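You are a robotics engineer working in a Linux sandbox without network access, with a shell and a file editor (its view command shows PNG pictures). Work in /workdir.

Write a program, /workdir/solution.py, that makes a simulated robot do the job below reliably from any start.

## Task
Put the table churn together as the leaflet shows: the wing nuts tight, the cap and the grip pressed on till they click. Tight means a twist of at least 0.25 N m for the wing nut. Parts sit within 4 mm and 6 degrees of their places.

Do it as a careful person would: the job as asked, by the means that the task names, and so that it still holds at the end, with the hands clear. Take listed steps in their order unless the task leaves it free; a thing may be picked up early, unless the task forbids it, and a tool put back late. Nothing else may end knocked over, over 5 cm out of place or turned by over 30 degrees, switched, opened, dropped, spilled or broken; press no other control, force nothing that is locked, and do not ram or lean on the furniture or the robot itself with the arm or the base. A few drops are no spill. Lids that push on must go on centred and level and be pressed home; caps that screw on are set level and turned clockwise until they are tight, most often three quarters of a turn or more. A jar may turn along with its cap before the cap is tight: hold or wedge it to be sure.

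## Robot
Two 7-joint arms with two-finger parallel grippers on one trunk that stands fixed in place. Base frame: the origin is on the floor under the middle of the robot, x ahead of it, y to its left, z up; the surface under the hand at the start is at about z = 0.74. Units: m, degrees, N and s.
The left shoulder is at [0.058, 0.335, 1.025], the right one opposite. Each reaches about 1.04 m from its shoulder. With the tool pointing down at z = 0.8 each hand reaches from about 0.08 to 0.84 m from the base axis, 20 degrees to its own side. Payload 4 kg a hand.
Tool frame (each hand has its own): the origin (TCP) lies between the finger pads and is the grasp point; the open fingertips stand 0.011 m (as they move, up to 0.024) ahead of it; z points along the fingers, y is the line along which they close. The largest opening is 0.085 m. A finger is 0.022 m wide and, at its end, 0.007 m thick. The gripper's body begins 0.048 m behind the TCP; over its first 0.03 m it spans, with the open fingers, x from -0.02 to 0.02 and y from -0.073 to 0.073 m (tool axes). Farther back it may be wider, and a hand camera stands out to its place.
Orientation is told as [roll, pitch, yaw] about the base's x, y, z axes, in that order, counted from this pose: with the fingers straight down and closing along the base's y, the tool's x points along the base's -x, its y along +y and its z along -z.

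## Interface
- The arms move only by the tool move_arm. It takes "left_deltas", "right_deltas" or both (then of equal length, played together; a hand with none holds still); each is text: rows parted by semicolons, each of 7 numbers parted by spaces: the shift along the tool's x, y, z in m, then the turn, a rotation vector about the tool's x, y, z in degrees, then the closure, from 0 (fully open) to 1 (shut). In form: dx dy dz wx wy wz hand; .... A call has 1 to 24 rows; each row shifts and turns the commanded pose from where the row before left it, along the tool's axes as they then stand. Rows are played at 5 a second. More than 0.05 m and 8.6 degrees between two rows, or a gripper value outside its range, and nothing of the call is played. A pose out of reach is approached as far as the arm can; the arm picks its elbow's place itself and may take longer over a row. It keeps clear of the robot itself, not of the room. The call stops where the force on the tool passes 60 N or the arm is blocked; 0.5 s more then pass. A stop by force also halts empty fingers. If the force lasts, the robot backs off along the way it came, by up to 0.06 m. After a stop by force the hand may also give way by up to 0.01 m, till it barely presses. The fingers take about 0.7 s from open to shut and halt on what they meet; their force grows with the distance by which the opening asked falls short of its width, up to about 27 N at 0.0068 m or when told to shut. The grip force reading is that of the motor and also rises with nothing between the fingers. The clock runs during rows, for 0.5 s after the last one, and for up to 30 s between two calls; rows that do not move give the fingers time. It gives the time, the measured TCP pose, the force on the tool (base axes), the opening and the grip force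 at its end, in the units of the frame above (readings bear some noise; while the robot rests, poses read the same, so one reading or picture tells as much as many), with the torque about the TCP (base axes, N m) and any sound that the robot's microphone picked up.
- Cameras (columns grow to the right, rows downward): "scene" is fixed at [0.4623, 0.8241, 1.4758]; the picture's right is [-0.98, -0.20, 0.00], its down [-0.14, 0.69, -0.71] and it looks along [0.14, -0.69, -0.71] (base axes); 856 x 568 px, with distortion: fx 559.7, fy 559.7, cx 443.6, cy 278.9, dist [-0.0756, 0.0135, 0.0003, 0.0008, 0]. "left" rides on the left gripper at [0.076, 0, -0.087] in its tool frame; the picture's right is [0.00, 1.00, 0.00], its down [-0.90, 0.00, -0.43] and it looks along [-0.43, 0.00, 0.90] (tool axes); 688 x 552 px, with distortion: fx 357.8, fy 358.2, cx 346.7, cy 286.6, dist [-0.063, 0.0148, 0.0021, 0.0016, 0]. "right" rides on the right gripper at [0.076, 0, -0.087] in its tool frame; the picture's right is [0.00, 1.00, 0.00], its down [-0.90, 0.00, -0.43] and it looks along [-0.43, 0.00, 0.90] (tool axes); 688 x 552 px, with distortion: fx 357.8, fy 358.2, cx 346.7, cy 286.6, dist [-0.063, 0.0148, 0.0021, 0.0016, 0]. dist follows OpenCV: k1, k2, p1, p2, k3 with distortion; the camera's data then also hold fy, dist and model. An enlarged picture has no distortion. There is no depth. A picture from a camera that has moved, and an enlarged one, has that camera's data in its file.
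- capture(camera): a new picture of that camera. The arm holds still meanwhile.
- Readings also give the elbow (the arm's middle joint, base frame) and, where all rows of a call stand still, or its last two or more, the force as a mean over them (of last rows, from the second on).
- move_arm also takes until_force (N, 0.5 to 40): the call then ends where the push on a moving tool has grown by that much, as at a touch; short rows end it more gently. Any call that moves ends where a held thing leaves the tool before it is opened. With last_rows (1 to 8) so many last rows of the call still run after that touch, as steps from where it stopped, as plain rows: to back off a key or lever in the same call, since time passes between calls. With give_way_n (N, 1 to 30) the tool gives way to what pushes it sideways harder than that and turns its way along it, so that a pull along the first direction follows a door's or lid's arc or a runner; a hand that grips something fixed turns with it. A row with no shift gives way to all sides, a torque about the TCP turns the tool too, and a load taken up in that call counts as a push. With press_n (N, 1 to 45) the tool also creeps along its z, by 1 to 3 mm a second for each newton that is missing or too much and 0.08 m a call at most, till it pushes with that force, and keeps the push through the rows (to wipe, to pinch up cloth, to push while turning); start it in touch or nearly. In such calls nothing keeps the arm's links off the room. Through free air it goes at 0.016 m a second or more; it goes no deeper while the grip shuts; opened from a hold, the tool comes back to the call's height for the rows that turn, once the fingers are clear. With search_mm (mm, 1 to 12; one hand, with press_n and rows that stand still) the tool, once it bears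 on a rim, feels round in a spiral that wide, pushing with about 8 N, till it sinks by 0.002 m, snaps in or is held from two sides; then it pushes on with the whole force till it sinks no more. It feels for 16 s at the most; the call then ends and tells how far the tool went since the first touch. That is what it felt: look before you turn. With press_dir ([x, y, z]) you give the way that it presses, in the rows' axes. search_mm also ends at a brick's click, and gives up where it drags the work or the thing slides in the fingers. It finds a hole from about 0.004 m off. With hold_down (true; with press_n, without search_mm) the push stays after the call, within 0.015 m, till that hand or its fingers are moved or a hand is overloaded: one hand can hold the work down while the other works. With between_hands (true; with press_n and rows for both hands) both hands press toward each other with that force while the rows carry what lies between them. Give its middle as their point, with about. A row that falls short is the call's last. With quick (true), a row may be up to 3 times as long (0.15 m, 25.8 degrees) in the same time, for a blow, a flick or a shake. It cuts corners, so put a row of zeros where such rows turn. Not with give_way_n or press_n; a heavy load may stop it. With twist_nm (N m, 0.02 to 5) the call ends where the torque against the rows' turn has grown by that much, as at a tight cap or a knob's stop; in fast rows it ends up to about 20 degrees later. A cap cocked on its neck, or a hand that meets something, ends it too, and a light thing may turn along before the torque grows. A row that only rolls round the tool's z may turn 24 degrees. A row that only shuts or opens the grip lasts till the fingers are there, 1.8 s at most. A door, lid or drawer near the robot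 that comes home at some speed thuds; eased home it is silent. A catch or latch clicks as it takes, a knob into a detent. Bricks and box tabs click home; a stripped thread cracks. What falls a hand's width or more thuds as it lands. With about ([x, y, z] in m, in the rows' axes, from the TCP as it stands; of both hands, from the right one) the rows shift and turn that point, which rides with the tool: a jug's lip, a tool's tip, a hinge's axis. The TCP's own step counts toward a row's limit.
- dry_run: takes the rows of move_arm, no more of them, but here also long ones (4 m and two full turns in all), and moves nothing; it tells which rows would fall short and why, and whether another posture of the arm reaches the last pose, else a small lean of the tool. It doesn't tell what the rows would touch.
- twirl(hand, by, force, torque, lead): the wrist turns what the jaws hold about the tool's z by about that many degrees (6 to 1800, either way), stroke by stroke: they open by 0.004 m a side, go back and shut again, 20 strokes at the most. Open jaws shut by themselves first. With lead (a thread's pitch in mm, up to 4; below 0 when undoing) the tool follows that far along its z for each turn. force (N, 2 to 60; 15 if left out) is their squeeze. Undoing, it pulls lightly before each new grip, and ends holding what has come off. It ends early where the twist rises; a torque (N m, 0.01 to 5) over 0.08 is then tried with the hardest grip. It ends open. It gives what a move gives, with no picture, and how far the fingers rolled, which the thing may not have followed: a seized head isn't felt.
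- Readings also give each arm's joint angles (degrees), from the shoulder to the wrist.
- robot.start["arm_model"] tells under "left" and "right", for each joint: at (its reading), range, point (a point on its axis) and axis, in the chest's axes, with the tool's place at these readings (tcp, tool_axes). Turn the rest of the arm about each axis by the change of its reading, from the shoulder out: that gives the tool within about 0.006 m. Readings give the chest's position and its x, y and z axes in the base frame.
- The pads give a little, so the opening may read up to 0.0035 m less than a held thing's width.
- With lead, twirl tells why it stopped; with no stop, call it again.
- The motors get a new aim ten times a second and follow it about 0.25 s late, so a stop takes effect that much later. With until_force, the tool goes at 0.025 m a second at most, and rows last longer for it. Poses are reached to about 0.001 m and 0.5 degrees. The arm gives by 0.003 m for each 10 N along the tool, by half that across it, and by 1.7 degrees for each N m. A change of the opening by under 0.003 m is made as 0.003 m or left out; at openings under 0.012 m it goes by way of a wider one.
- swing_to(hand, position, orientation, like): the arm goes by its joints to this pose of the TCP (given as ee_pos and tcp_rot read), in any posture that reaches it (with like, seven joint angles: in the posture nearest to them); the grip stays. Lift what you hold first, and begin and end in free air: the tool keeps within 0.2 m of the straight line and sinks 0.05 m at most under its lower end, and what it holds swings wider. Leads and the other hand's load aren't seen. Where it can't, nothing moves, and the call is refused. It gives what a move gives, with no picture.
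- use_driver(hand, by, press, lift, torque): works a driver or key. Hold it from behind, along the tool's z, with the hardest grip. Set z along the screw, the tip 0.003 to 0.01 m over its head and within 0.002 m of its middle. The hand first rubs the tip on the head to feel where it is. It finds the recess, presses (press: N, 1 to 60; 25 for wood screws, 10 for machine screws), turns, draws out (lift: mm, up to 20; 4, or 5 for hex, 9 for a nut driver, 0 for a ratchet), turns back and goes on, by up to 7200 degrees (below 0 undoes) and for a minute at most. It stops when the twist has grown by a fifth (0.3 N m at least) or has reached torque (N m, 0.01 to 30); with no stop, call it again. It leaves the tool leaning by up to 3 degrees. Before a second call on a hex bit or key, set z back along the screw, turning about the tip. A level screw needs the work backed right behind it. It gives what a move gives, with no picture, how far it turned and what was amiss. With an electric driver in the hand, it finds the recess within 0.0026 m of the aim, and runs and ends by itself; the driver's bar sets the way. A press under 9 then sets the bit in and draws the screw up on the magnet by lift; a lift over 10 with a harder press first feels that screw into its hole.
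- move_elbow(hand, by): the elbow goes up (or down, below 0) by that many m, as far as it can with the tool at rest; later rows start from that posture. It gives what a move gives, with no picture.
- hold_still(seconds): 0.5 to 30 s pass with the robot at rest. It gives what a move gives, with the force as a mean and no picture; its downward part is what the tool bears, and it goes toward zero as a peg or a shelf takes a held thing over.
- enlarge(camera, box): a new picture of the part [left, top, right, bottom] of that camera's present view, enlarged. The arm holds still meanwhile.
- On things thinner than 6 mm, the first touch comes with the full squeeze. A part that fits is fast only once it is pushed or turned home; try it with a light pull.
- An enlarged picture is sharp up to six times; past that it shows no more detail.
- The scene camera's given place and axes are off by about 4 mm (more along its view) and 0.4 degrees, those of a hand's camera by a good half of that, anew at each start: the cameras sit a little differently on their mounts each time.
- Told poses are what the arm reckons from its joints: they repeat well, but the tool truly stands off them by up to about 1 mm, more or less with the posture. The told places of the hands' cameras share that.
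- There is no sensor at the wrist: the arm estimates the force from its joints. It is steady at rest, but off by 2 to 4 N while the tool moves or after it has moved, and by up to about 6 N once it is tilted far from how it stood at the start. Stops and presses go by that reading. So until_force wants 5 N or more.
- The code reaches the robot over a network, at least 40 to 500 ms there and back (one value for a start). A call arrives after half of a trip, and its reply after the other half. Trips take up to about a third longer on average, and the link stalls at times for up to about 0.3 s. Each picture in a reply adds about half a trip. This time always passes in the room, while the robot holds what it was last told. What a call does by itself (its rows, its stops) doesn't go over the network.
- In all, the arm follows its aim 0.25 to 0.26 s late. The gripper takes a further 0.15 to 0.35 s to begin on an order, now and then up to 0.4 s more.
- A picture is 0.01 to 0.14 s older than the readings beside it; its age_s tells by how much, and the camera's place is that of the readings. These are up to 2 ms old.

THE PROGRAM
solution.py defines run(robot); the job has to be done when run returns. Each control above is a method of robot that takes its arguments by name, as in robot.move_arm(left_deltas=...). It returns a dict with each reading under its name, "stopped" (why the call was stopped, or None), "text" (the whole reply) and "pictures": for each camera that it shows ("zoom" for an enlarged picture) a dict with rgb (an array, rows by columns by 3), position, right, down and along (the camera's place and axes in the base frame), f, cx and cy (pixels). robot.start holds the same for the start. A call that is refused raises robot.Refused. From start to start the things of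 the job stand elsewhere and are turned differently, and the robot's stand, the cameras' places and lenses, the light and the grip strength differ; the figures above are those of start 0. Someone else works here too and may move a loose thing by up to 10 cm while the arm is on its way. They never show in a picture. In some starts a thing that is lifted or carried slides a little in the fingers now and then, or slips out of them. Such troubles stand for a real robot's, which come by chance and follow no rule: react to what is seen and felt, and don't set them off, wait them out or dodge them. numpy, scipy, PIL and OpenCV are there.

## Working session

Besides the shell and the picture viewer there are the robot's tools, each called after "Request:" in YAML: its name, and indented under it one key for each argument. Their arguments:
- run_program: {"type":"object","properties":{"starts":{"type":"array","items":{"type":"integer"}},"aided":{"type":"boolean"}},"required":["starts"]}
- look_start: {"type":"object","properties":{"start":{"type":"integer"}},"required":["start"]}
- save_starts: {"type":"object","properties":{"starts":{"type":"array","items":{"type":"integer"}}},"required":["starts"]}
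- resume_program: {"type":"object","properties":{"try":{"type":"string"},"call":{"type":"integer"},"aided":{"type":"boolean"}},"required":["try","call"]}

Start 0 reads:
clock: 0.0
left_ee_pos: [0.4236, 0.1787, 1.0708]
left_tcp_rot: [0.0, 0.0, 0.0]
left_contact_force: [0.0, 0.0, 0.0]
left_moment: [0.0, 0.0, 0.0]
left_opening: 0.0851
left_finger_force: 0.0
left_joint angles: [-21.2, 21.6, -62.5, 87.4, 19.2, 82.7, 138.0]
left_elbow: [0.1959, 0.3919, 1.418]
right_ee_pos: [0.489, -0.2366, 1.0223]
right_tcp_rot: [0.0, -0.1, -0.1]
right_contact_force: [0.0, 0.0, 0.0]
right_moment: [0.0, 0.0, 0.0]
right_opening: 0.0851
right_finger_force: 0.1
right_joint angles: [-26.1, 31.4, -62.4, 86.2, 28.0, 79.3, 141.9]
right_elbow: [0.2489, -0.4319, 1.387]
chest position: [0.0001, -0.0, 1.0248]
chest axes: [[1.0, -0.0002, 0.0], [0.0002, 1.0, 0.0], [0.0, 0.0, 1.0]]
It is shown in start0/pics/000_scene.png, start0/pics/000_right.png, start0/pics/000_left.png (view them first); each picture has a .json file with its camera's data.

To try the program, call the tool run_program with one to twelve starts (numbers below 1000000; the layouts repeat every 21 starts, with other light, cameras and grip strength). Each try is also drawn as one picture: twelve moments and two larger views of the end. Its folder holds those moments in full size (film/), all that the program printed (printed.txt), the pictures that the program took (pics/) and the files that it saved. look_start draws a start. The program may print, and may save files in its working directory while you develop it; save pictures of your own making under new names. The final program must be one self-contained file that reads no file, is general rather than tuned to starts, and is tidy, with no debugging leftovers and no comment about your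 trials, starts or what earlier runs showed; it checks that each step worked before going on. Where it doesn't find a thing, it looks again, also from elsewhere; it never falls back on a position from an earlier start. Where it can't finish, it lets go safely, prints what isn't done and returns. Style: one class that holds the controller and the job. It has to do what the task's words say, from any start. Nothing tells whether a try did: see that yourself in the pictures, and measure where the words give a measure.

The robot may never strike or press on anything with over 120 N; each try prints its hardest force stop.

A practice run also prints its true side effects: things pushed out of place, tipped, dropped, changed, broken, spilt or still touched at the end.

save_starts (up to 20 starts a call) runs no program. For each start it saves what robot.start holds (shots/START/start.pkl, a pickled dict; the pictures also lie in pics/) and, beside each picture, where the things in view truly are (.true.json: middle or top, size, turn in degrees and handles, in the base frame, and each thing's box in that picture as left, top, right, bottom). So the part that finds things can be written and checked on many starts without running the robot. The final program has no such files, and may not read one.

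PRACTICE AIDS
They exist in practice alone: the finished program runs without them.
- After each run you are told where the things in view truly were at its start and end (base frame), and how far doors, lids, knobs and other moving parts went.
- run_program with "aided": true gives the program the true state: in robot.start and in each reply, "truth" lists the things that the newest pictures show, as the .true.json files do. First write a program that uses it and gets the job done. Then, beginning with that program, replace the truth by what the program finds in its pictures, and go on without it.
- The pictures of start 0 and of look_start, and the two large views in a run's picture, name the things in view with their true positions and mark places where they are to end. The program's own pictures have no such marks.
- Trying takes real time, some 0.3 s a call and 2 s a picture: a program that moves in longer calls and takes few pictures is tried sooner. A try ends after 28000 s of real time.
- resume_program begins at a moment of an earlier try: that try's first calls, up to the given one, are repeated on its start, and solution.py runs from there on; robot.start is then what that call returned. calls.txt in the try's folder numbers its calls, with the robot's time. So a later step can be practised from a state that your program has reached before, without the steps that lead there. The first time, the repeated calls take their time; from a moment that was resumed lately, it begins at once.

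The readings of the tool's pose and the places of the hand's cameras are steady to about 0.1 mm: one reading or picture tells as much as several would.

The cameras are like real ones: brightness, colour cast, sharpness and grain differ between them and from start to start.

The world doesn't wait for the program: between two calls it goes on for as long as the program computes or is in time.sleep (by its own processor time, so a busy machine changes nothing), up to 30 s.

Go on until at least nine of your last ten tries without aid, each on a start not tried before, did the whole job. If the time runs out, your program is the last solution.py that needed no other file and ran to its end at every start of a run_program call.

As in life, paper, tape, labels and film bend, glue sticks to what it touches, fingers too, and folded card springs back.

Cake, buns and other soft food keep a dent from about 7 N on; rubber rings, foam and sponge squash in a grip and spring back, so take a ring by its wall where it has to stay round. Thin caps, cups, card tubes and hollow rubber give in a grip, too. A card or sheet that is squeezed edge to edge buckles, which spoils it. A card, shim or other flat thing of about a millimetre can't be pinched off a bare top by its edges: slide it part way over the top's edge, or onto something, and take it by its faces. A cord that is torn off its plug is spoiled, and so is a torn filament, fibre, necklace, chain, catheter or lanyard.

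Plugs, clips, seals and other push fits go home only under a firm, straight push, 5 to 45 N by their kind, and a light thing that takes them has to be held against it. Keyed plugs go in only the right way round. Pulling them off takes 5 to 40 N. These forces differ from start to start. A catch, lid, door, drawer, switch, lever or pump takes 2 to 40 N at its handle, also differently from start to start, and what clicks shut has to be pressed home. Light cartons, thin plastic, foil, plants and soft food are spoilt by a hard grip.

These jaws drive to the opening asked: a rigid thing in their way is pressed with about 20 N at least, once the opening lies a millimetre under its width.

```bash
cd /workdir; ls -laR . | head -50; nproc; python3 -c "import cv2, numpy, scipy; print(cv2.__version__, numpy.__version__, scipy.__version__)"; for f in start0/pics/*.json; do echo $f; cat $f; echo; done
```

```text
.:
total 16
drwxr-xr-x  4 agent agent 4096 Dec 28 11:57 .
drwxr-xr-x 22 root  root  4096 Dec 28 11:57 ..
drwxr-xr-x  2 agent agent 4096 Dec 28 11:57 pics
drwxr-xr-x  3 agent agent 4096 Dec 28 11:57 start0

./pics:
total 8
drwxr-xr-x 2 agent agent 4096 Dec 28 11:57 .
drwxr-xr-x 4 agent agent 4096 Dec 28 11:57 ..

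./start0:
total 12
drwxr-xr-x 3 agent agent 4096 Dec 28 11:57 .
drwxr-xr-x 4 agent agent 4096 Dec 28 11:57 ..
drwxr-xr-x 2 agent agent 4096 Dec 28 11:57 pics

./start0/pics:
total 1616
drwxr-xr-x 2 agent agent   4096 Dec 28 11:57 .
drwxr-xr-x 3 agent agent   4096 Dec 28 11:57 ..
-rw-r--r-- 1 agent agent    271 Jan  1  1970 000_left.json
-rw-r--r-- 1 agent agent 465970 Jan  1  1970 000_left.png
-rw-r--r-- 1 agent agent    271 Jan  1  1970 000_right.json
-rw-r--r-- 1 agent agent 427663 Jan  1  1970 000_right.png
-rw-r--r-- 1 agent agent    275 Jan  1  1970 000_scene.json
-rw-r--r-- 1 agent agent 736958 Jan  1  1970 000_scene.png
2
4.12.0 2.3.5 1.16.1
start0/pics/000_left.json
{"position": [0.3475, 0.179, 1.1579], "right": [0.0018, 1.0, -0.0002], "down": [0.9021, -0.0015, 0.4315], "along": [0.4315, -0.001, -0.9021], "f": 357.8, "cx": 346.7, "cy": 286.6, "fy": 358.2, "dist": [-0.063, 0.0148, 0.0021, 0.0016, 0], "model": "radial", "age_s": 0.05}
start0/pics/000_right.json
{"position": [0.4146, -0.2365, 1.1093], "right": [0.0022, 1.0, 0.0002], "down": [0.9019, -0.0021, 0.432], "along": [0.432, -0.0007, -0.9019], "f": 357.8, "cx": 346.7, "cy": 286.6, "fy": 358.2, "dist": [-0.063, 0.0148, 0.0021, 0.0016, 0], "model": "radial", "age_s": 0.03}
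start0/pics/000_scene.json
{"position": [0.4623, 0.8241, 1.4758], "right": [-0.9802, -0.1982, 0.0], "down": [-0.14, 0.6925, -0.7077], "along": [0.1402, -0.6937, -0.7065], "f": 559.7, "cx": 443.6, "cy": 278.9, "fy": 559.7, "dist": [-0.0756, 0.0135, 0.0003, 0.0008, 0], "model": "radial", "age_s": 0.121}
```

View /workdir/start0/pics/000_scene.png

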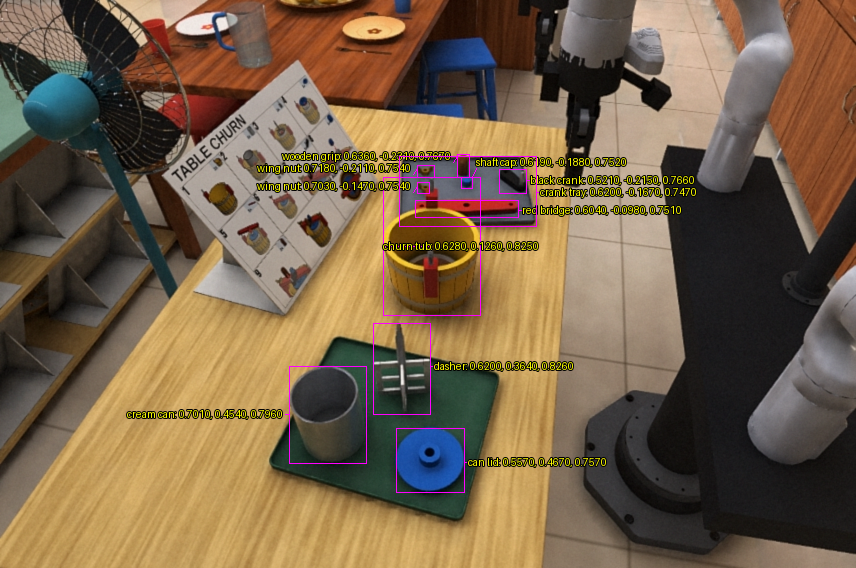

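View /workdir/start0/pics/000_right.png

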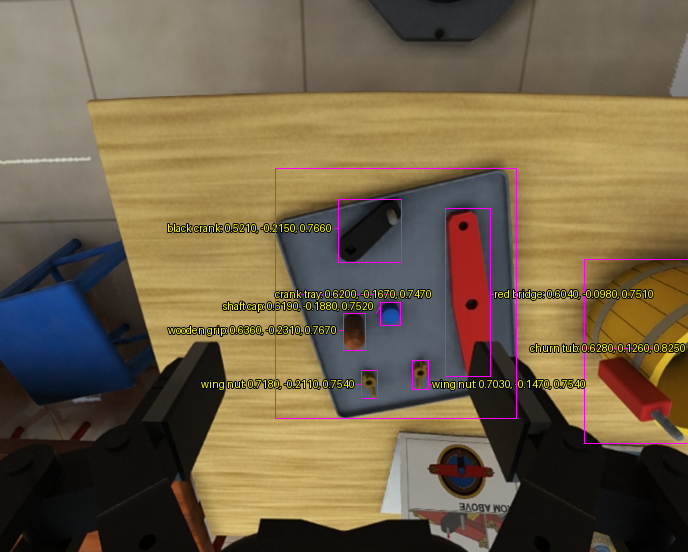

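View /workdir/start0/pics/000_left.png

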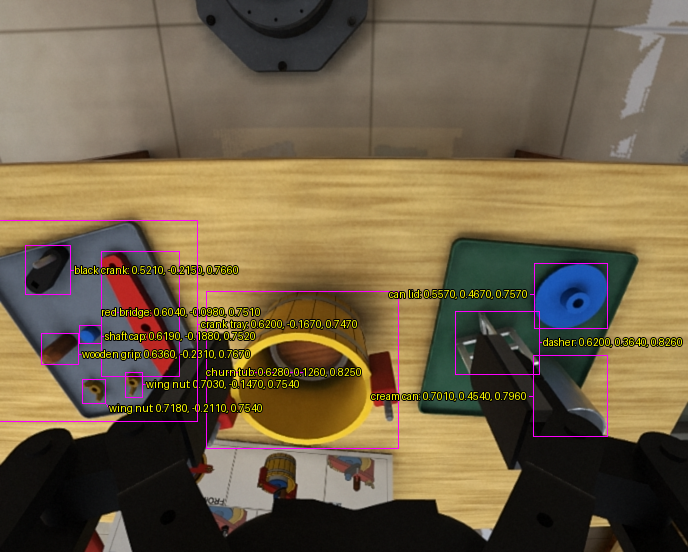

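Request:
save_starts:
  starts: [0,1,2,3,4,5,6,7,8,9,10,11,12,13,14,15,16,17,18,19]

```text
shots/0: start.pkl, pics/000_scene.true.json, pics/000_right.true.json, pics/000_left.true.json
shots/1: start.pkl, pics/000_scene.true.json, pics/000_right.true.json, pics/000_left.true.json
shots/2: start.pkl, pics/000_scene.true.json, pics/000_right.true.json, pics/000_left.true.json
shots/3: start.pkl, pics/000_scene.true.json, pics/000_right.true.json, pics/000_left.true.json
shots/4: start.pkl, pics/000_scene.true.json, pics/000_right.true.json, pics/000_left.true.json
shots/5: start.pkl, pics/000_scene.true.json, pics/000_right.true.json, pics/000_left.true.json
shots/6: start.pkl, pics/000_scene.true.json, pics/000_right.true.json, pics/000_left.true.json
shots/7: start.pkl, pics/000_scene.true.json, pics/000_right.true.json, pics/000_left.true.json
shots/8: start.pkl, pics/000_scene.true.json, pics/000_right.true.json, pics/000_left.true.json
shots/9: start.pkl, pics/000_scene.true.json, pics/000_right.true.json, pics/000_left.true.json
shots/10: start.pkl, pics/000_scene.true.json, pics/000_right.true.json, pics/000_left.true.json
shots/11: start.pkl, pics/000_scene.true.json, pics/000_right.true.json, pics/000_left.true.json
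shots/12: start.pkl, pics/000_scene.true.json, pics/000_right.true.json, pics/000_left.true.json
shots/13: start.pkl, pics/000_scene.true.json, pics/000_right.true.json, pics/000_left.true.json
shots/14: start.pkl, pics/000_scene.true.json, pics/000_right.true.json, pics/000_left.true.json
shots/15: start.pkl, pics/000_scene.true.json, pics/000_right.true.json, pics/000_left.true.json
shots/16: start.pkl, pics/000_scene.true.json, pics/000_right.true.json, pics/000_left.true.json
shots/17: start.pkl, pics/000_scene.true.json, pics/000_right.true.json, pics/000_left.true.json
shots/18: start.pkl, pics/000_scene.true.json, pics/000_right.true.json, pics/000_left.true.json
shots/19: start.pkl, pics/000_scene.true.json, pics/000_right.true.json, pics/000_left.true.json
```

```bash
cd /workdir; ls shots/0 shots/0/pics; cat shots/0/pics/000_scene.true.json; echo; python3 -c "
import pickle
d=pickle.load(open('shots/0/start.pkl','rb'))
for k,v in d.items():
    if k=='pictures':
        for c,p in v.items(): print(c,{a:(b if a!='rgb' else b.shape) for a,b in p.items()})
    else: print(k,':',v)
"
```

```text
shots/0:
pics
start.pkl

shots/0/pics:
000_left.json
000_left.png
000_left.true.json
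000_right.json
000_right.png
000_right.true.json
000_scene.json
000_scene.png
000_scene.true.json
{"time_s": 0.0, "things": [{"name": "churn tub", "centre": [0.628, 0.126, 0.825], "size": [0.208, 0.162, 0.17], "yaw": 102.0, "tilt": 0, "foot_top_z": [0.74, 0.91], "box": [383, 177, 480, 315]}, {"name": "cream can", "centre": [0.701, 0.454, 0.796], "size": [0.09, 0.09, 0.105], "yaw": -94.0, "tilt": 0, "foot_top_z": [0.744, 0.849], "box": [289, 366, 366, 463]}, {"name": "dasher", "centre": [0.62, 0.364, 0.826], "size": [0.08, 0.08, 0.164], "yaw": -74.0, "tilt": 0, "foot_top_z": [0.744, 0.908], "box": [373, 323, 430, 414]}, {"name": "can lid", "centre": [0.557, 0.467, 0.757], "size": [0.094, 0.094, 0.027], "yaw": -94.0, "tilt": 0, "foot_top_z": [0.744, 0.771], "box": [396, 428, 464, 492]}, {"name": "red bridge", "centre": [0.604, -0.098, 0.751], "size": [0.212, 0.04, 0.014], "yaw": 13.0, "tilt": 0, "foot_top_z": [0.744, 0.758], "box": [415, 200, 518, 217]}, {"name": "black crank", "centre": [0.521, -0.215, 0.766], "size": [0.08, 0.028, 0.045], "yaw": 134.0, "tilt": 0, "foot_top_z": [0.744, 0.789], "box": [499, 169, 526, 193]}, {"name": "wing nut", "centre": [0.703, -0.147, 0.754], "size": [0.038, 0.018, 0.02], "yaw": -7.0, "tilt": 0, "foot_top_z": [0.744, 0.764], "box": [417, 182, 429, 193]}, {"name": "wing nut", "centre": [0.718, -0.211, 0.754], "size": [0.038, 0.018, 0.02], "yaw": 23.0, "tilt": 0, "foot_top_z": [0.744, 0.764], "box": [417, 165, 434, 177]}, {"name": "shaft cap", "centre": [0.619, -0.188, 0.752], "size": [0.022, 0.022, 0.017], "yaw": -96.0, "tilt": 0, "foot_top_z": [0.744, 0.761], "box": [461, 177, 472, 188]}, {"name": "wooden grip", "centre": [0.636, -0.231, 0.767], "size": [0.025, 0.025, 0.046], "yaw": -77.0, "tilt": 0, "foot_top_z": [0.744, 0.79], "box": [457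, 154, 469, 177]}, {"name": "crank tray", "centre": [0.62, -0.167, 0.747], "size": [0.24, 0.28, 0.014], "yaw": -77.0, "tilt": 0, "foot_top_z": [0.74, 0.754], "box": [399, 156, 536, 226]}]}
stopped : None
text : clock: 0.0
left_ee_pos: [0.4236, 0.1787, 1.0708]
left_tcp_rot: [0.0, 0.0, 0.0]
left_contact_force: [0.0, 0.0, 0.0]
left_moment: [0.0, 0.0, 0.0]
left_opening: 0.0851
left_finger_force: 0.0
left_joint angles: [-21.2, 21.6, -62.5, 87.4, 19.2, 82.7, 138.0]
left_elbow: [0.1959, 0.3919, 1.418]
right_ee_pos: [0.489, -0.2366, 1.0223]
right_tcp_rot: [0.0, -0.1, -0.1]
right_contact_force: [0.0, 0.0, 0.0]
right_moment: [0.0, 0.0, 0.0]
right_opening: 0.0851
right_finger_force: 0.1
right_joint angles: [-26.1, 31.4, -62.4, 86.2, 28.0, 79.3, 141.9]
right_elbow: [0.2489, -0.4319, 1.387]
chest position: [0.0001, -0.0, 1.0248]
chest axes: [[1.0, -0.0002, 0.0], [0.0002, 1.0, 0.0], [0.0, 0.0, 1.0]]
clock : 0.0
left_ee_pos : [0.4236, 0.1787, 1.0708]
left_tcp_rot : [0.0, 0.0, 0.0]
left_contact_force : [0.0, 0.0, 0.0]
left_moment : [0.0, 0.0, 0.0]
left_opening : 0.0851
left_finger_force : 0.0
left_joint angles : [-21.2, 21.6, -62.5, 87.4, 19.2, 82.7, 138.0]
left_elbow : [0.1959, 0.3919, 1.418]
right_ee_pos : [0.489, -0.2366, 1.0223]
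right_tcp_rot : [0.0, -0.1, -0.1]
right_contact_force : [0.0, 0.0, 0.0]
right_moment : [0.0, 0.0, 0.0]
right_opening : 0.0851
right_finger_force : 0.1
right_joint angles : [-26.1, 31.4, -62.4, 86.2, 28.0, 79.3, 141.9]
right_elbow : [0.2489, -0.4319, 1.387]
chest position : [0.0001, -0.0, 1.0248]
chest axes : [[1.0, -0.0002, 0.0], [0.0002, 1.0, 0.0], [0.0, 0.0, 1.0]]
scene {'position': array([0.4623, 0.8241, 1.4758]), 'right': array([-0.9802, -0.1982,  0.    ]), 'down': array([-0.14  ,  0.6925, -0.7077]), 'along': array([ 0.1402, -0.6937, -0.7065]), 'f': 559.7, 'cx': 443.6, 'cy': 278.9, 'fy': 559.7, 'dist': array([-0.0756,  0.0135,  0.0003,  0.0008,  0.    ]), 'model': 'radial', 'age_s': 0.121, 'rgb': (568, 856, 3)}
right {'position': array([ 0.4146, -0.2365,  1.1093]), 'right': array([2.2e-03, 1.0e+00, 2.0e-04]), 'down': array([ 0.9019, -0.0021,  0.432 ]), 'along': array([ 4.320e-01, -7.000e-04, -9.019e-01]), 'f': 357.8, 'cx': 346.7, 'cy': 286.6, 'fy': 358.2, 'dist': array([-0.063 ,  0.0148,  0.0021,  0.0016,  0.    ]), 'model': 'radial', 'age_s': 0.03, 'rgb': (552, 688, 3)}
left {'position': array([0.3475, 0.179 , 1.1579]), 'right': array([ 1.8e-03,  1.0e+00, -2.0e-04]), 'down': array([ 0.9021, -0.0015,  0.4315]), 'along': array([ 0.4315, -0.001 , -0.9021]), 'f': 357.8, 'cx': 346.7, 'cy': 286.6, 'fy': 358.2, 'dist': array([-0.063 ,  0.0148,  0.0021,  0.0016,  0.    ]), 'model': 'radial', 'age_s': 0.05, 'rgb': (552, 688, 3)}
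arm_model : {'left': {'at': [-21.22, 21.55, -62.46, 87.39, 19.19, 82.68, 137.97], 'range': [[-175.0, 175.0], [-126.0, 126.0], [-175.0, 175.0], [2.0, 145.0], [-175.0, 175.0], [-117.0, 117.0], [-175.0, 175.0]], 'point': [[0.06, 0.33, -0.1284], [0.0581, 0.335, 0.0], [0.1278, 0.3689, 0.1957], [0.196, 0.3923, 0.3934], [0.3457, 0.2492, 0.369], [0.4236, 0.1787, 0.3555], [0.4236, 0.1786, 0.188]], 'axis': [[0.0, 0.0, -1.0], [-0.362, 0.9322, 0.0], [0.3424, 0.133, 0.9301], [0.6014, 0.7295, -0.3257], [0.7367, -0.6641, -0.1272], [0.6696, 0.7427, 0.0003], [0.0003, 0.0001, -1.0]], 'slides': [False, False, False, False, False, False, False], 'tcp': [0.4236, 0.1786, 0.046], 'tool_axes': [[-1.0, 0.0002, -0.0003], [0.0002, 1.0, 0.0001], [0.0003, 0.0001, -1.0]]}, 'right': {'at': [-26.06, 31.42, -62.39, 86.2, 28.05, 79.3, 141.92], 'range': [[-175.0, 175.0], [-126.0, 126.0], [-175.0, 175.0], [2.0, 145.0], [-175.0, 175.0], [-117.0, 117.0], [-175.0, 175.0]], 'point': [[0.06, -0.33, -0.1284], [0.0576, -0.3348, 0.0], [0.1534, -0.3887, 0.1795], [0.2488, -0.4322, 0.362], [0.4071, -0.3011, 0.3265], [0.489, -0.2369, 0.3069], [0.4891, -0.2366, 0.1395]], 'axis': [[0.0, 0.0, 1.0], [0.4394, 0.8983, 0.0], [-0.4683, 0.2291, -0.8534], [-0.4756, 0.7486, 0.4619], [-0.774, -0.6057, 0.1845], [-0.6163, 0.7875, -0.0002], [-0.001, -0.0005, 1.0]], 'slides': [False, False, False, False, False, False, False], 'tcp': [0.4892, -0.2366, -0.0026], 'tool_axes': [[-1.0, 0.0007, -0.001], [0.0007, 1.0, 0.0005], [0.001, 0.0005, -1.0]]}}
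```

Request:
save_starts:
  starts: [20,21,22,23,24,25,26,27,28,29,30,31,32,33,34,35,36,37,38,39]

```text
shots/20: start.pkl, pics/000_scene.true.json, pics/000_right.true.json, pics/000_left.true.json
shots/21: start.pkl, pics/000_scene.true.json, pics/000_right.true.json, pics/000_left.true.json
shots/22: start.pkl, pics/000_scene.true.json, pics/000_right.true.json, pics/000_left.true.json
shots/23: start.pkl, pics/000_scene.true.json, pics/000_right.true.json, pics/000_left.true.json
shots/24: start.pkl, pics/000_scene.true.json, pics/000_right.true.json, pics/000_left.true.json
shots/25: start.pkl, pics/000_scene.true.json, pics/000_right.true.json, pics/000_left.true.json
shots/26: start.pkl, pics/000_scene.true.json, pics/000_right.true.json, pics/000_left.true.json
shots/27: start.pkl, pics/000_scene.true.json, pics/000_right.true.json, pics/000_left.true.json
shots/28: start.pkl, pics/000_scene.true.json, pics/000_right.true.json, pics/000_left.true.json
shots/29: start.pkl, pics/000_scene.true.json, pics/000_right.true.json, pics/000_left.true.json
shots/30: start.pkl, pics/000_scene.true.json, pics/000_right.true.json, pics/000_left.true.json
shots/31: start.pkl, pics/000_scene.true.json, pics/000_right.true.json, pics/000_left.true.json
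shots/32: start.pkl, pics/000_scene.true.json, pics/000_right.true.json, pics/000_left.true.json
shots/33: start.pkl, pics/000_scene.true.json, pics/000_right.true.json, pics/000_left.true.json
shots/34: start.pkl, pics/000_scene.true.json, pics/000_right.true.json, pics/000_left.true.json
shots/35: start.pkl, pics/000_scene.true.json, pics/000_right.true.json, pics/000_left.true.json
shots/36: start.pkl, pics/000_scene.true.json, pics/000_right.true.json, pics/000_left.true.json
shots/37: start.pkl, pics/000_scene.true.json, pics/000_right.true.json, pics/000_left.true.json
shots/38: start.pkl, pics/000_scene.true.json, pics/000_right.true.json, pics/000_left.true.json
shots/39: start.pkl, pics/000_scene.true.json, pics/000_right.true.json, pics/000_left.true.json
```

```bash
cd /workdir; mkdir -p dev view; cat > dev/mont.py <<'E'
import cv2, numpy as np, sys
def mont(ims, cols, out, scale=1.0, labels=None):
    ims=[cv2.resize(i,None,fx=scale,fy=scale,interpolation=cv2.INTER_AREA if scale<1 else cv2.INTER_CUBIC) for i in ims]
    h=max(i.shape[0] for i in ims); w=max(i.shape[1] for i in ims)
    rows=(len(ims)+cols-1)//cols
    M=np.zeros((rows*h,cols*w,3),np.uint8)
    for k,i in enumerate(ims):
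        r,c=divmod(k,cols); M[r*h:r*h+i.shape[0],c*w:c*w+i.shape[1]]=i
        if labels: cv2.putText(M,str(labels[k]),(c*w+4,r*h+16),0,0.5,(0,255,0),2)
    cv2.imwrite(out,M)
if __name__=='__main__':
    out,cols,scale=sys.argv[1],int(sys.argv[2]),float(sys.argv[3])
    fs=sys.argv[4:]
    mont([cv2.imread(f) for f in fs],cols,out,scale,['/'.join(f.split('/')[-3:])[:-4].replace('pics/','') for f in fs])
E
python3 dev/mont.py view/a.png 3 0.7 $(for i in $(seq 0 11); do echo shots/$i/pics/000_scene.png; done)
python3 dev/mont.py view/b.png 3 0.7 $(for i in $(seq 12 23); do echo shots/$i/pics/000_scene.png; done)
python3 - <<'E'
import json,pickle
for s in range(0,24):
    th={}
    for c in ('scene','left','right'):
        for t in json.load(open(f'shots/{s}/pics/000_{c}.true.json'))['things']:
            th[(t['name'],tuple(t['centre']))]=t
    d=pickle.load(open(f'shots/{s}/start.pkl','rb'))
    print(s,d['left_ee_pos'],d['right_ee_pos'],d['pictures']['scene']['position'], d['chest position'])
    if s<6 or s==21:
      for k,t in th.items(): print('   ',t['name'],t['centre'],t['size'],t['yaw'],t['tilt'],t['foot_top_z'])
E
```

```text
0 [0.4236, 0.1787, 1.0708] [0.489, -0.2366, 1.0223] [0.4623 0.8241 1.4758] [0.0001, -0.0, 1.0248]
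    churn tub [0.628, 0.126, 0.825] [0.208, 0.162, 0.17] 102.0 0 [0.74, 0.91]
    cream can [0.701, 0.454, 0.796] [0.09, 0.09, 0.105] -94.0 0 [0.744, 0.849]
    dasher [0.62, 0.364, 0.826] [0.08, 0.08, 0.164] -74.0 0 [0.744, 0.908]
    can lid [0.557, 0.467, 0.757] [0.094, 0.094, 0.027] -94.0 0 [0.744, 0.771]
    red bridge [0.604, -0.098, 0.751] [0.212, 0.04, 0.014] 13.0 0 [0.744, 0.758]
    black crank [0.521, -0.215, 0.766] [0.08, 0.028, 0.045] 134.0 0 [0.744, 0.789]
    wing nut [0.703, -0.147, 0.754] [0.038, 0.018, 0.02] -7.0 0 [0.744, 0.764]
    wing nut [0.718, -0.211, 0.754] [0.038, 0.018, 0.02] 23.0 0 [0.744, 0.764]
    shaft cap [0.619, -0.188, 0.752] [0.022, 0.022, 0.017] -96.0 0 [0.744, 0.761]
    wooden grip [0.636, -0.231, 0.767] [0.025, 0.025, 0.046] -77.0 0 [0.744, 0.79]
    crank tray [0.62, -0.167, 0.747] [0.24, 0.28, 0.014] -77.0 0 [0.74, 0.754]
1 [0.51, 0.1874, 1.043] [0.416, -0.1965, 1.1052] [ 0.1738 -0.8402  2.2663] [0.0, -0.0001, 1.0248]
    churn tub [0.564, 0.096, 0.825] [0.208, 0.162, 0.17] -174.0 0 [0.74, 0.91]
    cream can [0.615, 0.417, 0.796] [0.09, 0.09, 0.105] -87.0 0 [0.744, 0.849]
    dasher [0.545, 0.318, 0.826] [0.08, 0.08, 0.164] -67.0 0 [0.744, 0.908]
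    can lid [0.47, 0.412, 0.757] [0.094, 0.094, 0.027] -87.0 0 [0.744, 0.771]
    red bridge [0.536, -0.15, 0.751] [0.212, 0.04, 0.014] 5.0 0 [0.744, 0.758]
    black crank [0.463, -0.292, 0.766] [0.08, 0.028, 0.045] 31.0 0 [0.744, 0.789]
    wing nut [0.626, -0.213, 0.754] [0.038, 0.018, 0.02] -15.0 0 [0.744, 0.764]
    wing nut [0.632, -0.278, 0.754] [0.038, 0.018, 0.02] 15.0 0 [0.744, 0.764]
    shaft cap [0.499, -0.215, 0.752] [0.022, 0.022, 0.017] -162.0 0 [0.744, 0.761]
    wooden grip [0.547, -0.286, 0.767] [0.025, 0.025, 0.046] -85.0 0 [0.744, 0.79]
    cream can tray [0.547, 0.368, 0.747] [0.24, 0.28, 0.014] -87.0 0 [0.74, 0.754]
    crank tray [0.542, -0.22, 0.747] [0.24, 0.28, 0.014] -85.0 0 [0.74, 0.754]
2 [0.4219, 0.182, 1.0689] [0.4399, -0.1337, 1.0518] [0.2915 0.6665 1.6201] [0.0001, 0.0001, 1.0247]
    churn tub [0.566, 0.099, 0.825] [0.208, 0.162, 0.17] -152.0 0 [0.74, 0.91]
    cream can [0.645, 0.42, 0.796] [0.09, 0.09, 0.105] -109.0 0 [0.744, 0.849]
    dasher [0.543, 0.354, 0.826] [0.08, 0.08, 0.164] -89.0 0 [0.744, 0.908]
    can lid [0.508, 0.47, 0.757] [0.094, 0.094, 0.027] -109.0 0 [0.744, 0.771]
    red bridge [0.573, -0.09, 0.751] [0.212, 0.04, 0.014] -2.0 0 [0.744, 0.758]
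    black crank [0.489, -0.183, 0.766] [0.08, 0.028, 0.045] -84.0 0 [0.744, 0.789]
    wing nut [0.656, -0.162, 0.754] [0.038, 0.018, 0.02] -22.0 0 [0.744, 0.764]
    wing nut [0.654, -0.228, 0.754] [0.038, 0.018, 0.02] 8.0 0 [0.744, 0.764]
    shaft cap [0.571, -0.16, 0.752] [0.022, 0.022, 0.017] -92.0 0 [0.744, 0.761]
    wooden grip [0.55, -0.223, 0.756] [0.025, 0.025, 0.046] -3.0 90 [0.744, 0.769]
    crank tray [0.571, -0.16, 0.747] [0.24, 0.28, 0.014] -92.0 0 [0.74, 0.754]
    cream can tray [0.564, 0.4, 0.747] [0.24, 0.28, 0.014] -109.0 0 [0.74, 0.754]
3 [0.5275, 0.1331, 1.0238] [0.3983, -0.2293, 1.1027] [0.1576 1.0551 1.5783] [-0.0001, 0.0001, 1.0248]
    churn tub [0.565, 0.016, 0.825] [0.208, 0.162, 0.17] 74.0 0 [0.74, 0.91]
    cream can [0.605, 0.39, 0.796] [0.09, 0.09, 0.105] -77.0 0 [0.744, 0.849]
    dasher [0.553, 0.281, 0.826] [0.08, 0.08, 0.164] -57.0 0 [0.744, 0.908]
    can lid [0.463, 0.361, 0.757] [0.094, 0.094, 0.027] -77.0 0 [0.744, 0.771]
    red bridge [0.562, -0.195, 0.751] [0.212, 0.04, 0.014] -2.0 0 [0.744, 0.758]
    black crank [0.463, -0.301, 0.766] [0.08, 0.028, 0.045] 177.0 0 [0.744, 0.789]
    wing nut [0.644, -0.268, 0.754] [0.038, 0.018, 0.02] -22.0 0 [0.744, 0.764]
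    wing nut [0.642, -0.334, 0.754] [0.038, 0.018, 0.02] 8.0 0 [0.744, 0.764]
    shaft cap [0.574, -0.261, 0.752] [0.022, 0.022, 0.017] 26.0 0 [0.744, 0.761]
    wooden grip [0.557, -0.331, 0.767] [0.025, 0.025, 0.046] -92.0 0 [0.744, 0.79]
    cream can tray [0.547, 0.331, 0.747] [0.24, 0.28, 0.014] -77.0 0 [0.74, 0.754]
    crank tray [0.559, -0.265, 0.747] [0.24, 0.28, 0.014] -92.0 0 [0.74, 0.754]
    leaflet [0.884, 0.117, 0.873] [0.42, 0.193, 0.265] -90.0 0 [0.74, 1.005]
4 [0.3736, 0.0443, 1.052] [0.4684, -0.4253, 1.0951] [0.1749 0.9491 1.6387] [0.0001, -0.0, 1.0248]
    churn tub [0.42, -0.063, 0.825] [0.208, 0.162, 0.17] -45.0 0 [0.74, 0.91]
    cream can [0.614, 0.262, 0.796] [0.09, 0.09, 0.105] -87.0 0 [0.744, 0.849]
    dasher [0.544, 0.163, 0.826] [0.08, 0.08, 0.164] -67.0 0 [0.744, 0.908]
    can lid [0.482, 0.28, 0.757] [0.094, 0.094, 0.027] -172.0 0 [0.744, 0.771]
    red bridge [0.594, -0.308, 0.751] [0.212, 0.04, 0.014] -17.0 0 [0.744, 0.758]
    black crank [0.48, -0.358, 0.766] [0.08, 0.028, 0.045] 53.0 0 [0.744, 0.789]
    wing nut [0.655, -0.4, 0.754] [0.038, 0.018, 0.02] -37.0 0 [0.744, 0.764]
    wing nut [0.636, -0.463, 0.754] [0.038, 0.018, 0.02] -7.0 0 [0.744, 0.764]
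    shaft cap [0.552, -0.395, 0.752] [0.022, 0.022, 0.017] -171.0 0 [0.744, 0.761]
    wooden grip [0.555, -0.438, 0.767] [0.025, 0.025, 0.046] -107.0 0 [0.744, 0.79]
    crank tray [0.574, -0.375, 0.747] [0.24, 0.28, 0.014] -107.0 0 [0.74, 0.754]
    cream can tray [0.547, 0.213, 0.747] [0.24, 0.28, 0.014] -87.0 0 [0.74, 0.754]
5 [0.5086, 0.1915, 1.0509] [0.4706, -0.2723, 1.0539] [0.2146 1.3744 1.8035] [0.0001, -0.0002, 1.0248]
    churn tub [0.638, 0.023, 0.825] [0.208, 0.162, 0.17] 30.0 0 [0.74, 0.91]
    cream can [0.661, 0.374, 0.796] [0.09, 0.09, 0.105] -84.0 0 [0.744, 0.849]
    dasher [0.597, 0.271, 0.826] [0.08, 0.08, 0.164] -64.0 0 [0.744, 0.908]
    can lid [0.517, 0.361, 0.757] [0.094, 0.094, 0.027] -84.0 0 [0.744, 0.771]
    red bridge [0.622, -0.2, 0.751] [0.212, 0.04, 0.014] 10.0 0 [0.744, 0.758]
    black crank [0.545, -0.308, 0.766] [0.08, 0.028, 0.045] -66.0 0 [0.744, 0.789]
    wing nut [0.718, -0.254, 0.754] [0.038, 0.018, 0.02] -10.0 0 [0.744, 0.764]
    wing nut [0.73, -0.319, 0.754] [0.038, 0.018, 0.02] 20.0 0 [0.744, 0.764]
    shaft cap [0.634, -0.269, 0.752] [0.022, 0.022, 0.017] -80.0 0 [0.744, 0.761]
    wooden grip [0.629, -0.331, 0.756] [0.025, 0.025, 0.046] 145.0 90 [0.744, 0.769]
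    cream can tray [0.597, 0.321, 0.747] [0.24, 0.28, 0.014] -84.0 0 [0.74, 0.754]
    crank tray [0.634, -0.269, 0.747] [0.24, 0.28, 0.014] -80.0 0 [0.74, 0.754]
6 [0.4465, 0.1089, 1.1311] [0.4172, -0.3488, 1.1255] [0.3384 0.7433 1.3984] [-0.0, -0.0, 1.0249]
7 [0.4441, 0.1188, 1.0621] [0.5065, -0.1969, 1.0537] [ 0.1281 -0.8787  2.2093] [0.0001, 0.0003, 1.0249]
8 [0.4275, 0.1691, 1.1114] [0.4432, -0.1216, 1.1237] [ 0.2654 -0.559   1.4429] [-0.0001, -0.0, 1.0247]
9 [0.4557, 0.0622, 1.1304] [0.4723, -0.2689, 1.0501] [0.4111 0.5087 1.6386] [0.0, 0.0001, 1.0247]
10 [0.5173, 0.1677, 1.0287] [0.4152, -0.1969, 1.1152] [0.1534 0.6501 1.406 ] [-0.0002, 0.0001, 1.0247]
11 [0.4248, 0.1772, 1.1154] [0.4281, -0.1681, 1.0761] [0.106  0.6864 1.4508] [0.0, -0.0, 1.0248]
12 [0.5429, 0.024, 1.0708] [0.3848, -0.2517, 1.1231] [ 0.1265 -0.654   1.4598] [-0.0, 0.0, 1.0248]
13 [0.4479, 0.104, 1.1075] [0.4514, -0.3026, 1.0977] [0.2317 0.3126 2.1194] [-0.0, -0.0, 1.0247]
14 [0.4312, 0.1599, 1.055] [0.4281, -0.1691, 1.1304] [-0.0703  0.9496  1.5918] [0.0002, 0.0001, 1.0246]
15 [0.4422, 0.1255, 1.1144] [0.496, -0.2215, 1.0336] [0.1685 0.7976 1.9041] [-0.0, 0.0, 1.025]
16 [0.451, 0.0895, 1.1033] [0.4388, -0.3206, 1.0767] [ 0.1379 -1.0304  1.5293] [-0.0001, 0.0003, 1.0248]
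17 [0.5381, 0.0712, 1.0784] [0.3989, -0.3696, 1.1284] [-0.3444 -1.1179  1.9059] [0.0001, -0.0, 1.0247]
18 [0.4004, 0.2262, 1.1094] [0.5001, -0.2132, 1.0282] [0.106  0.7584 1.3775] [0.0, 0.0, 1.0248]
19 [0.4549, 0.0671, 1.1031] [0.4199, -0.3465, 1.0731] [0.1688 0.5972 1.511 ] [-0.0, 0.0001, 1.0248]
20 [0.4502, 0.0926, 1.0733] [0.4053, -0.2171, 1.1196] [ 0.3671 -0.5997  1.5451] [0.0001, -0.0, 1.0246]
21 [0.4277, 0.1688, 1.0903] [0.5067, -0.1971, 1.0507] [0.0481 1.1936 2.0558] [0.0, -0.0, 1.0248]
    churn tub [0.628, 0.126, 0.825] [0.208, 0.162, 0.17] 102.0 0 [0.74, 0.91]
    cream can [0.701, 0.454, 0.796] [0.09, 0.09, 0.105] -94.0 0 [0.744, 0.849]
    dasher [0.62, 0.364, 0.826] [0.08, 0.08, 0.164] -74.0 0 [0.744, 0.908]
    can lid [0.557, 0.467, 0.757] [0.094, 0.094, 0.027] -94.0 0 [0.744, 0.771]
    red bridge [0.604, -0.098, 0.751] [0.212, 0.04, 0.014] 13.0 0 [0.744, 0.758]
    black crank [0.521, -0.215, 0.766] [0.08, 0.028, 0.045] 134.0 0 [0.744, 0.789]
    wing nut [0.703, -0.147, 0.754] [0.038, 0.018, 0.02] -7.0 0 [0.744, 0.764]
    wing nut [0.718, -0.211, 0.754] [0.038, 0.018, 0.02] 23.0 0 [0.744, 0.764]
    shaft cap [0.619, -0.188, 0.752] [0.022, 0.022, 0.017] -96.0 0 [0.744, 0.761]
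    wooden grip [0.636, -0.231, 0.767] [0.025, 0.025, 0.046] -77.0 0 [0.744, 0.79]
    crank tray [0.621, -0.166, 0.747] [0.24, 0.28, 0.014] -77.0 0 [0.74, 0.754]
22 [0.4413, 0.1285, 1.0737] [0.4194, -0.1867, 1.1071] [ 0.4952 -0.6617  1.4627] [0.0002, -0.0001, 1.025]
23 [0.5039, 0.2036, 1.0545] [0.5173, -0.1666, 1.03] [0.0266 0.7294 1.3722] [0.0001, -0.0002, 1.0247]
```

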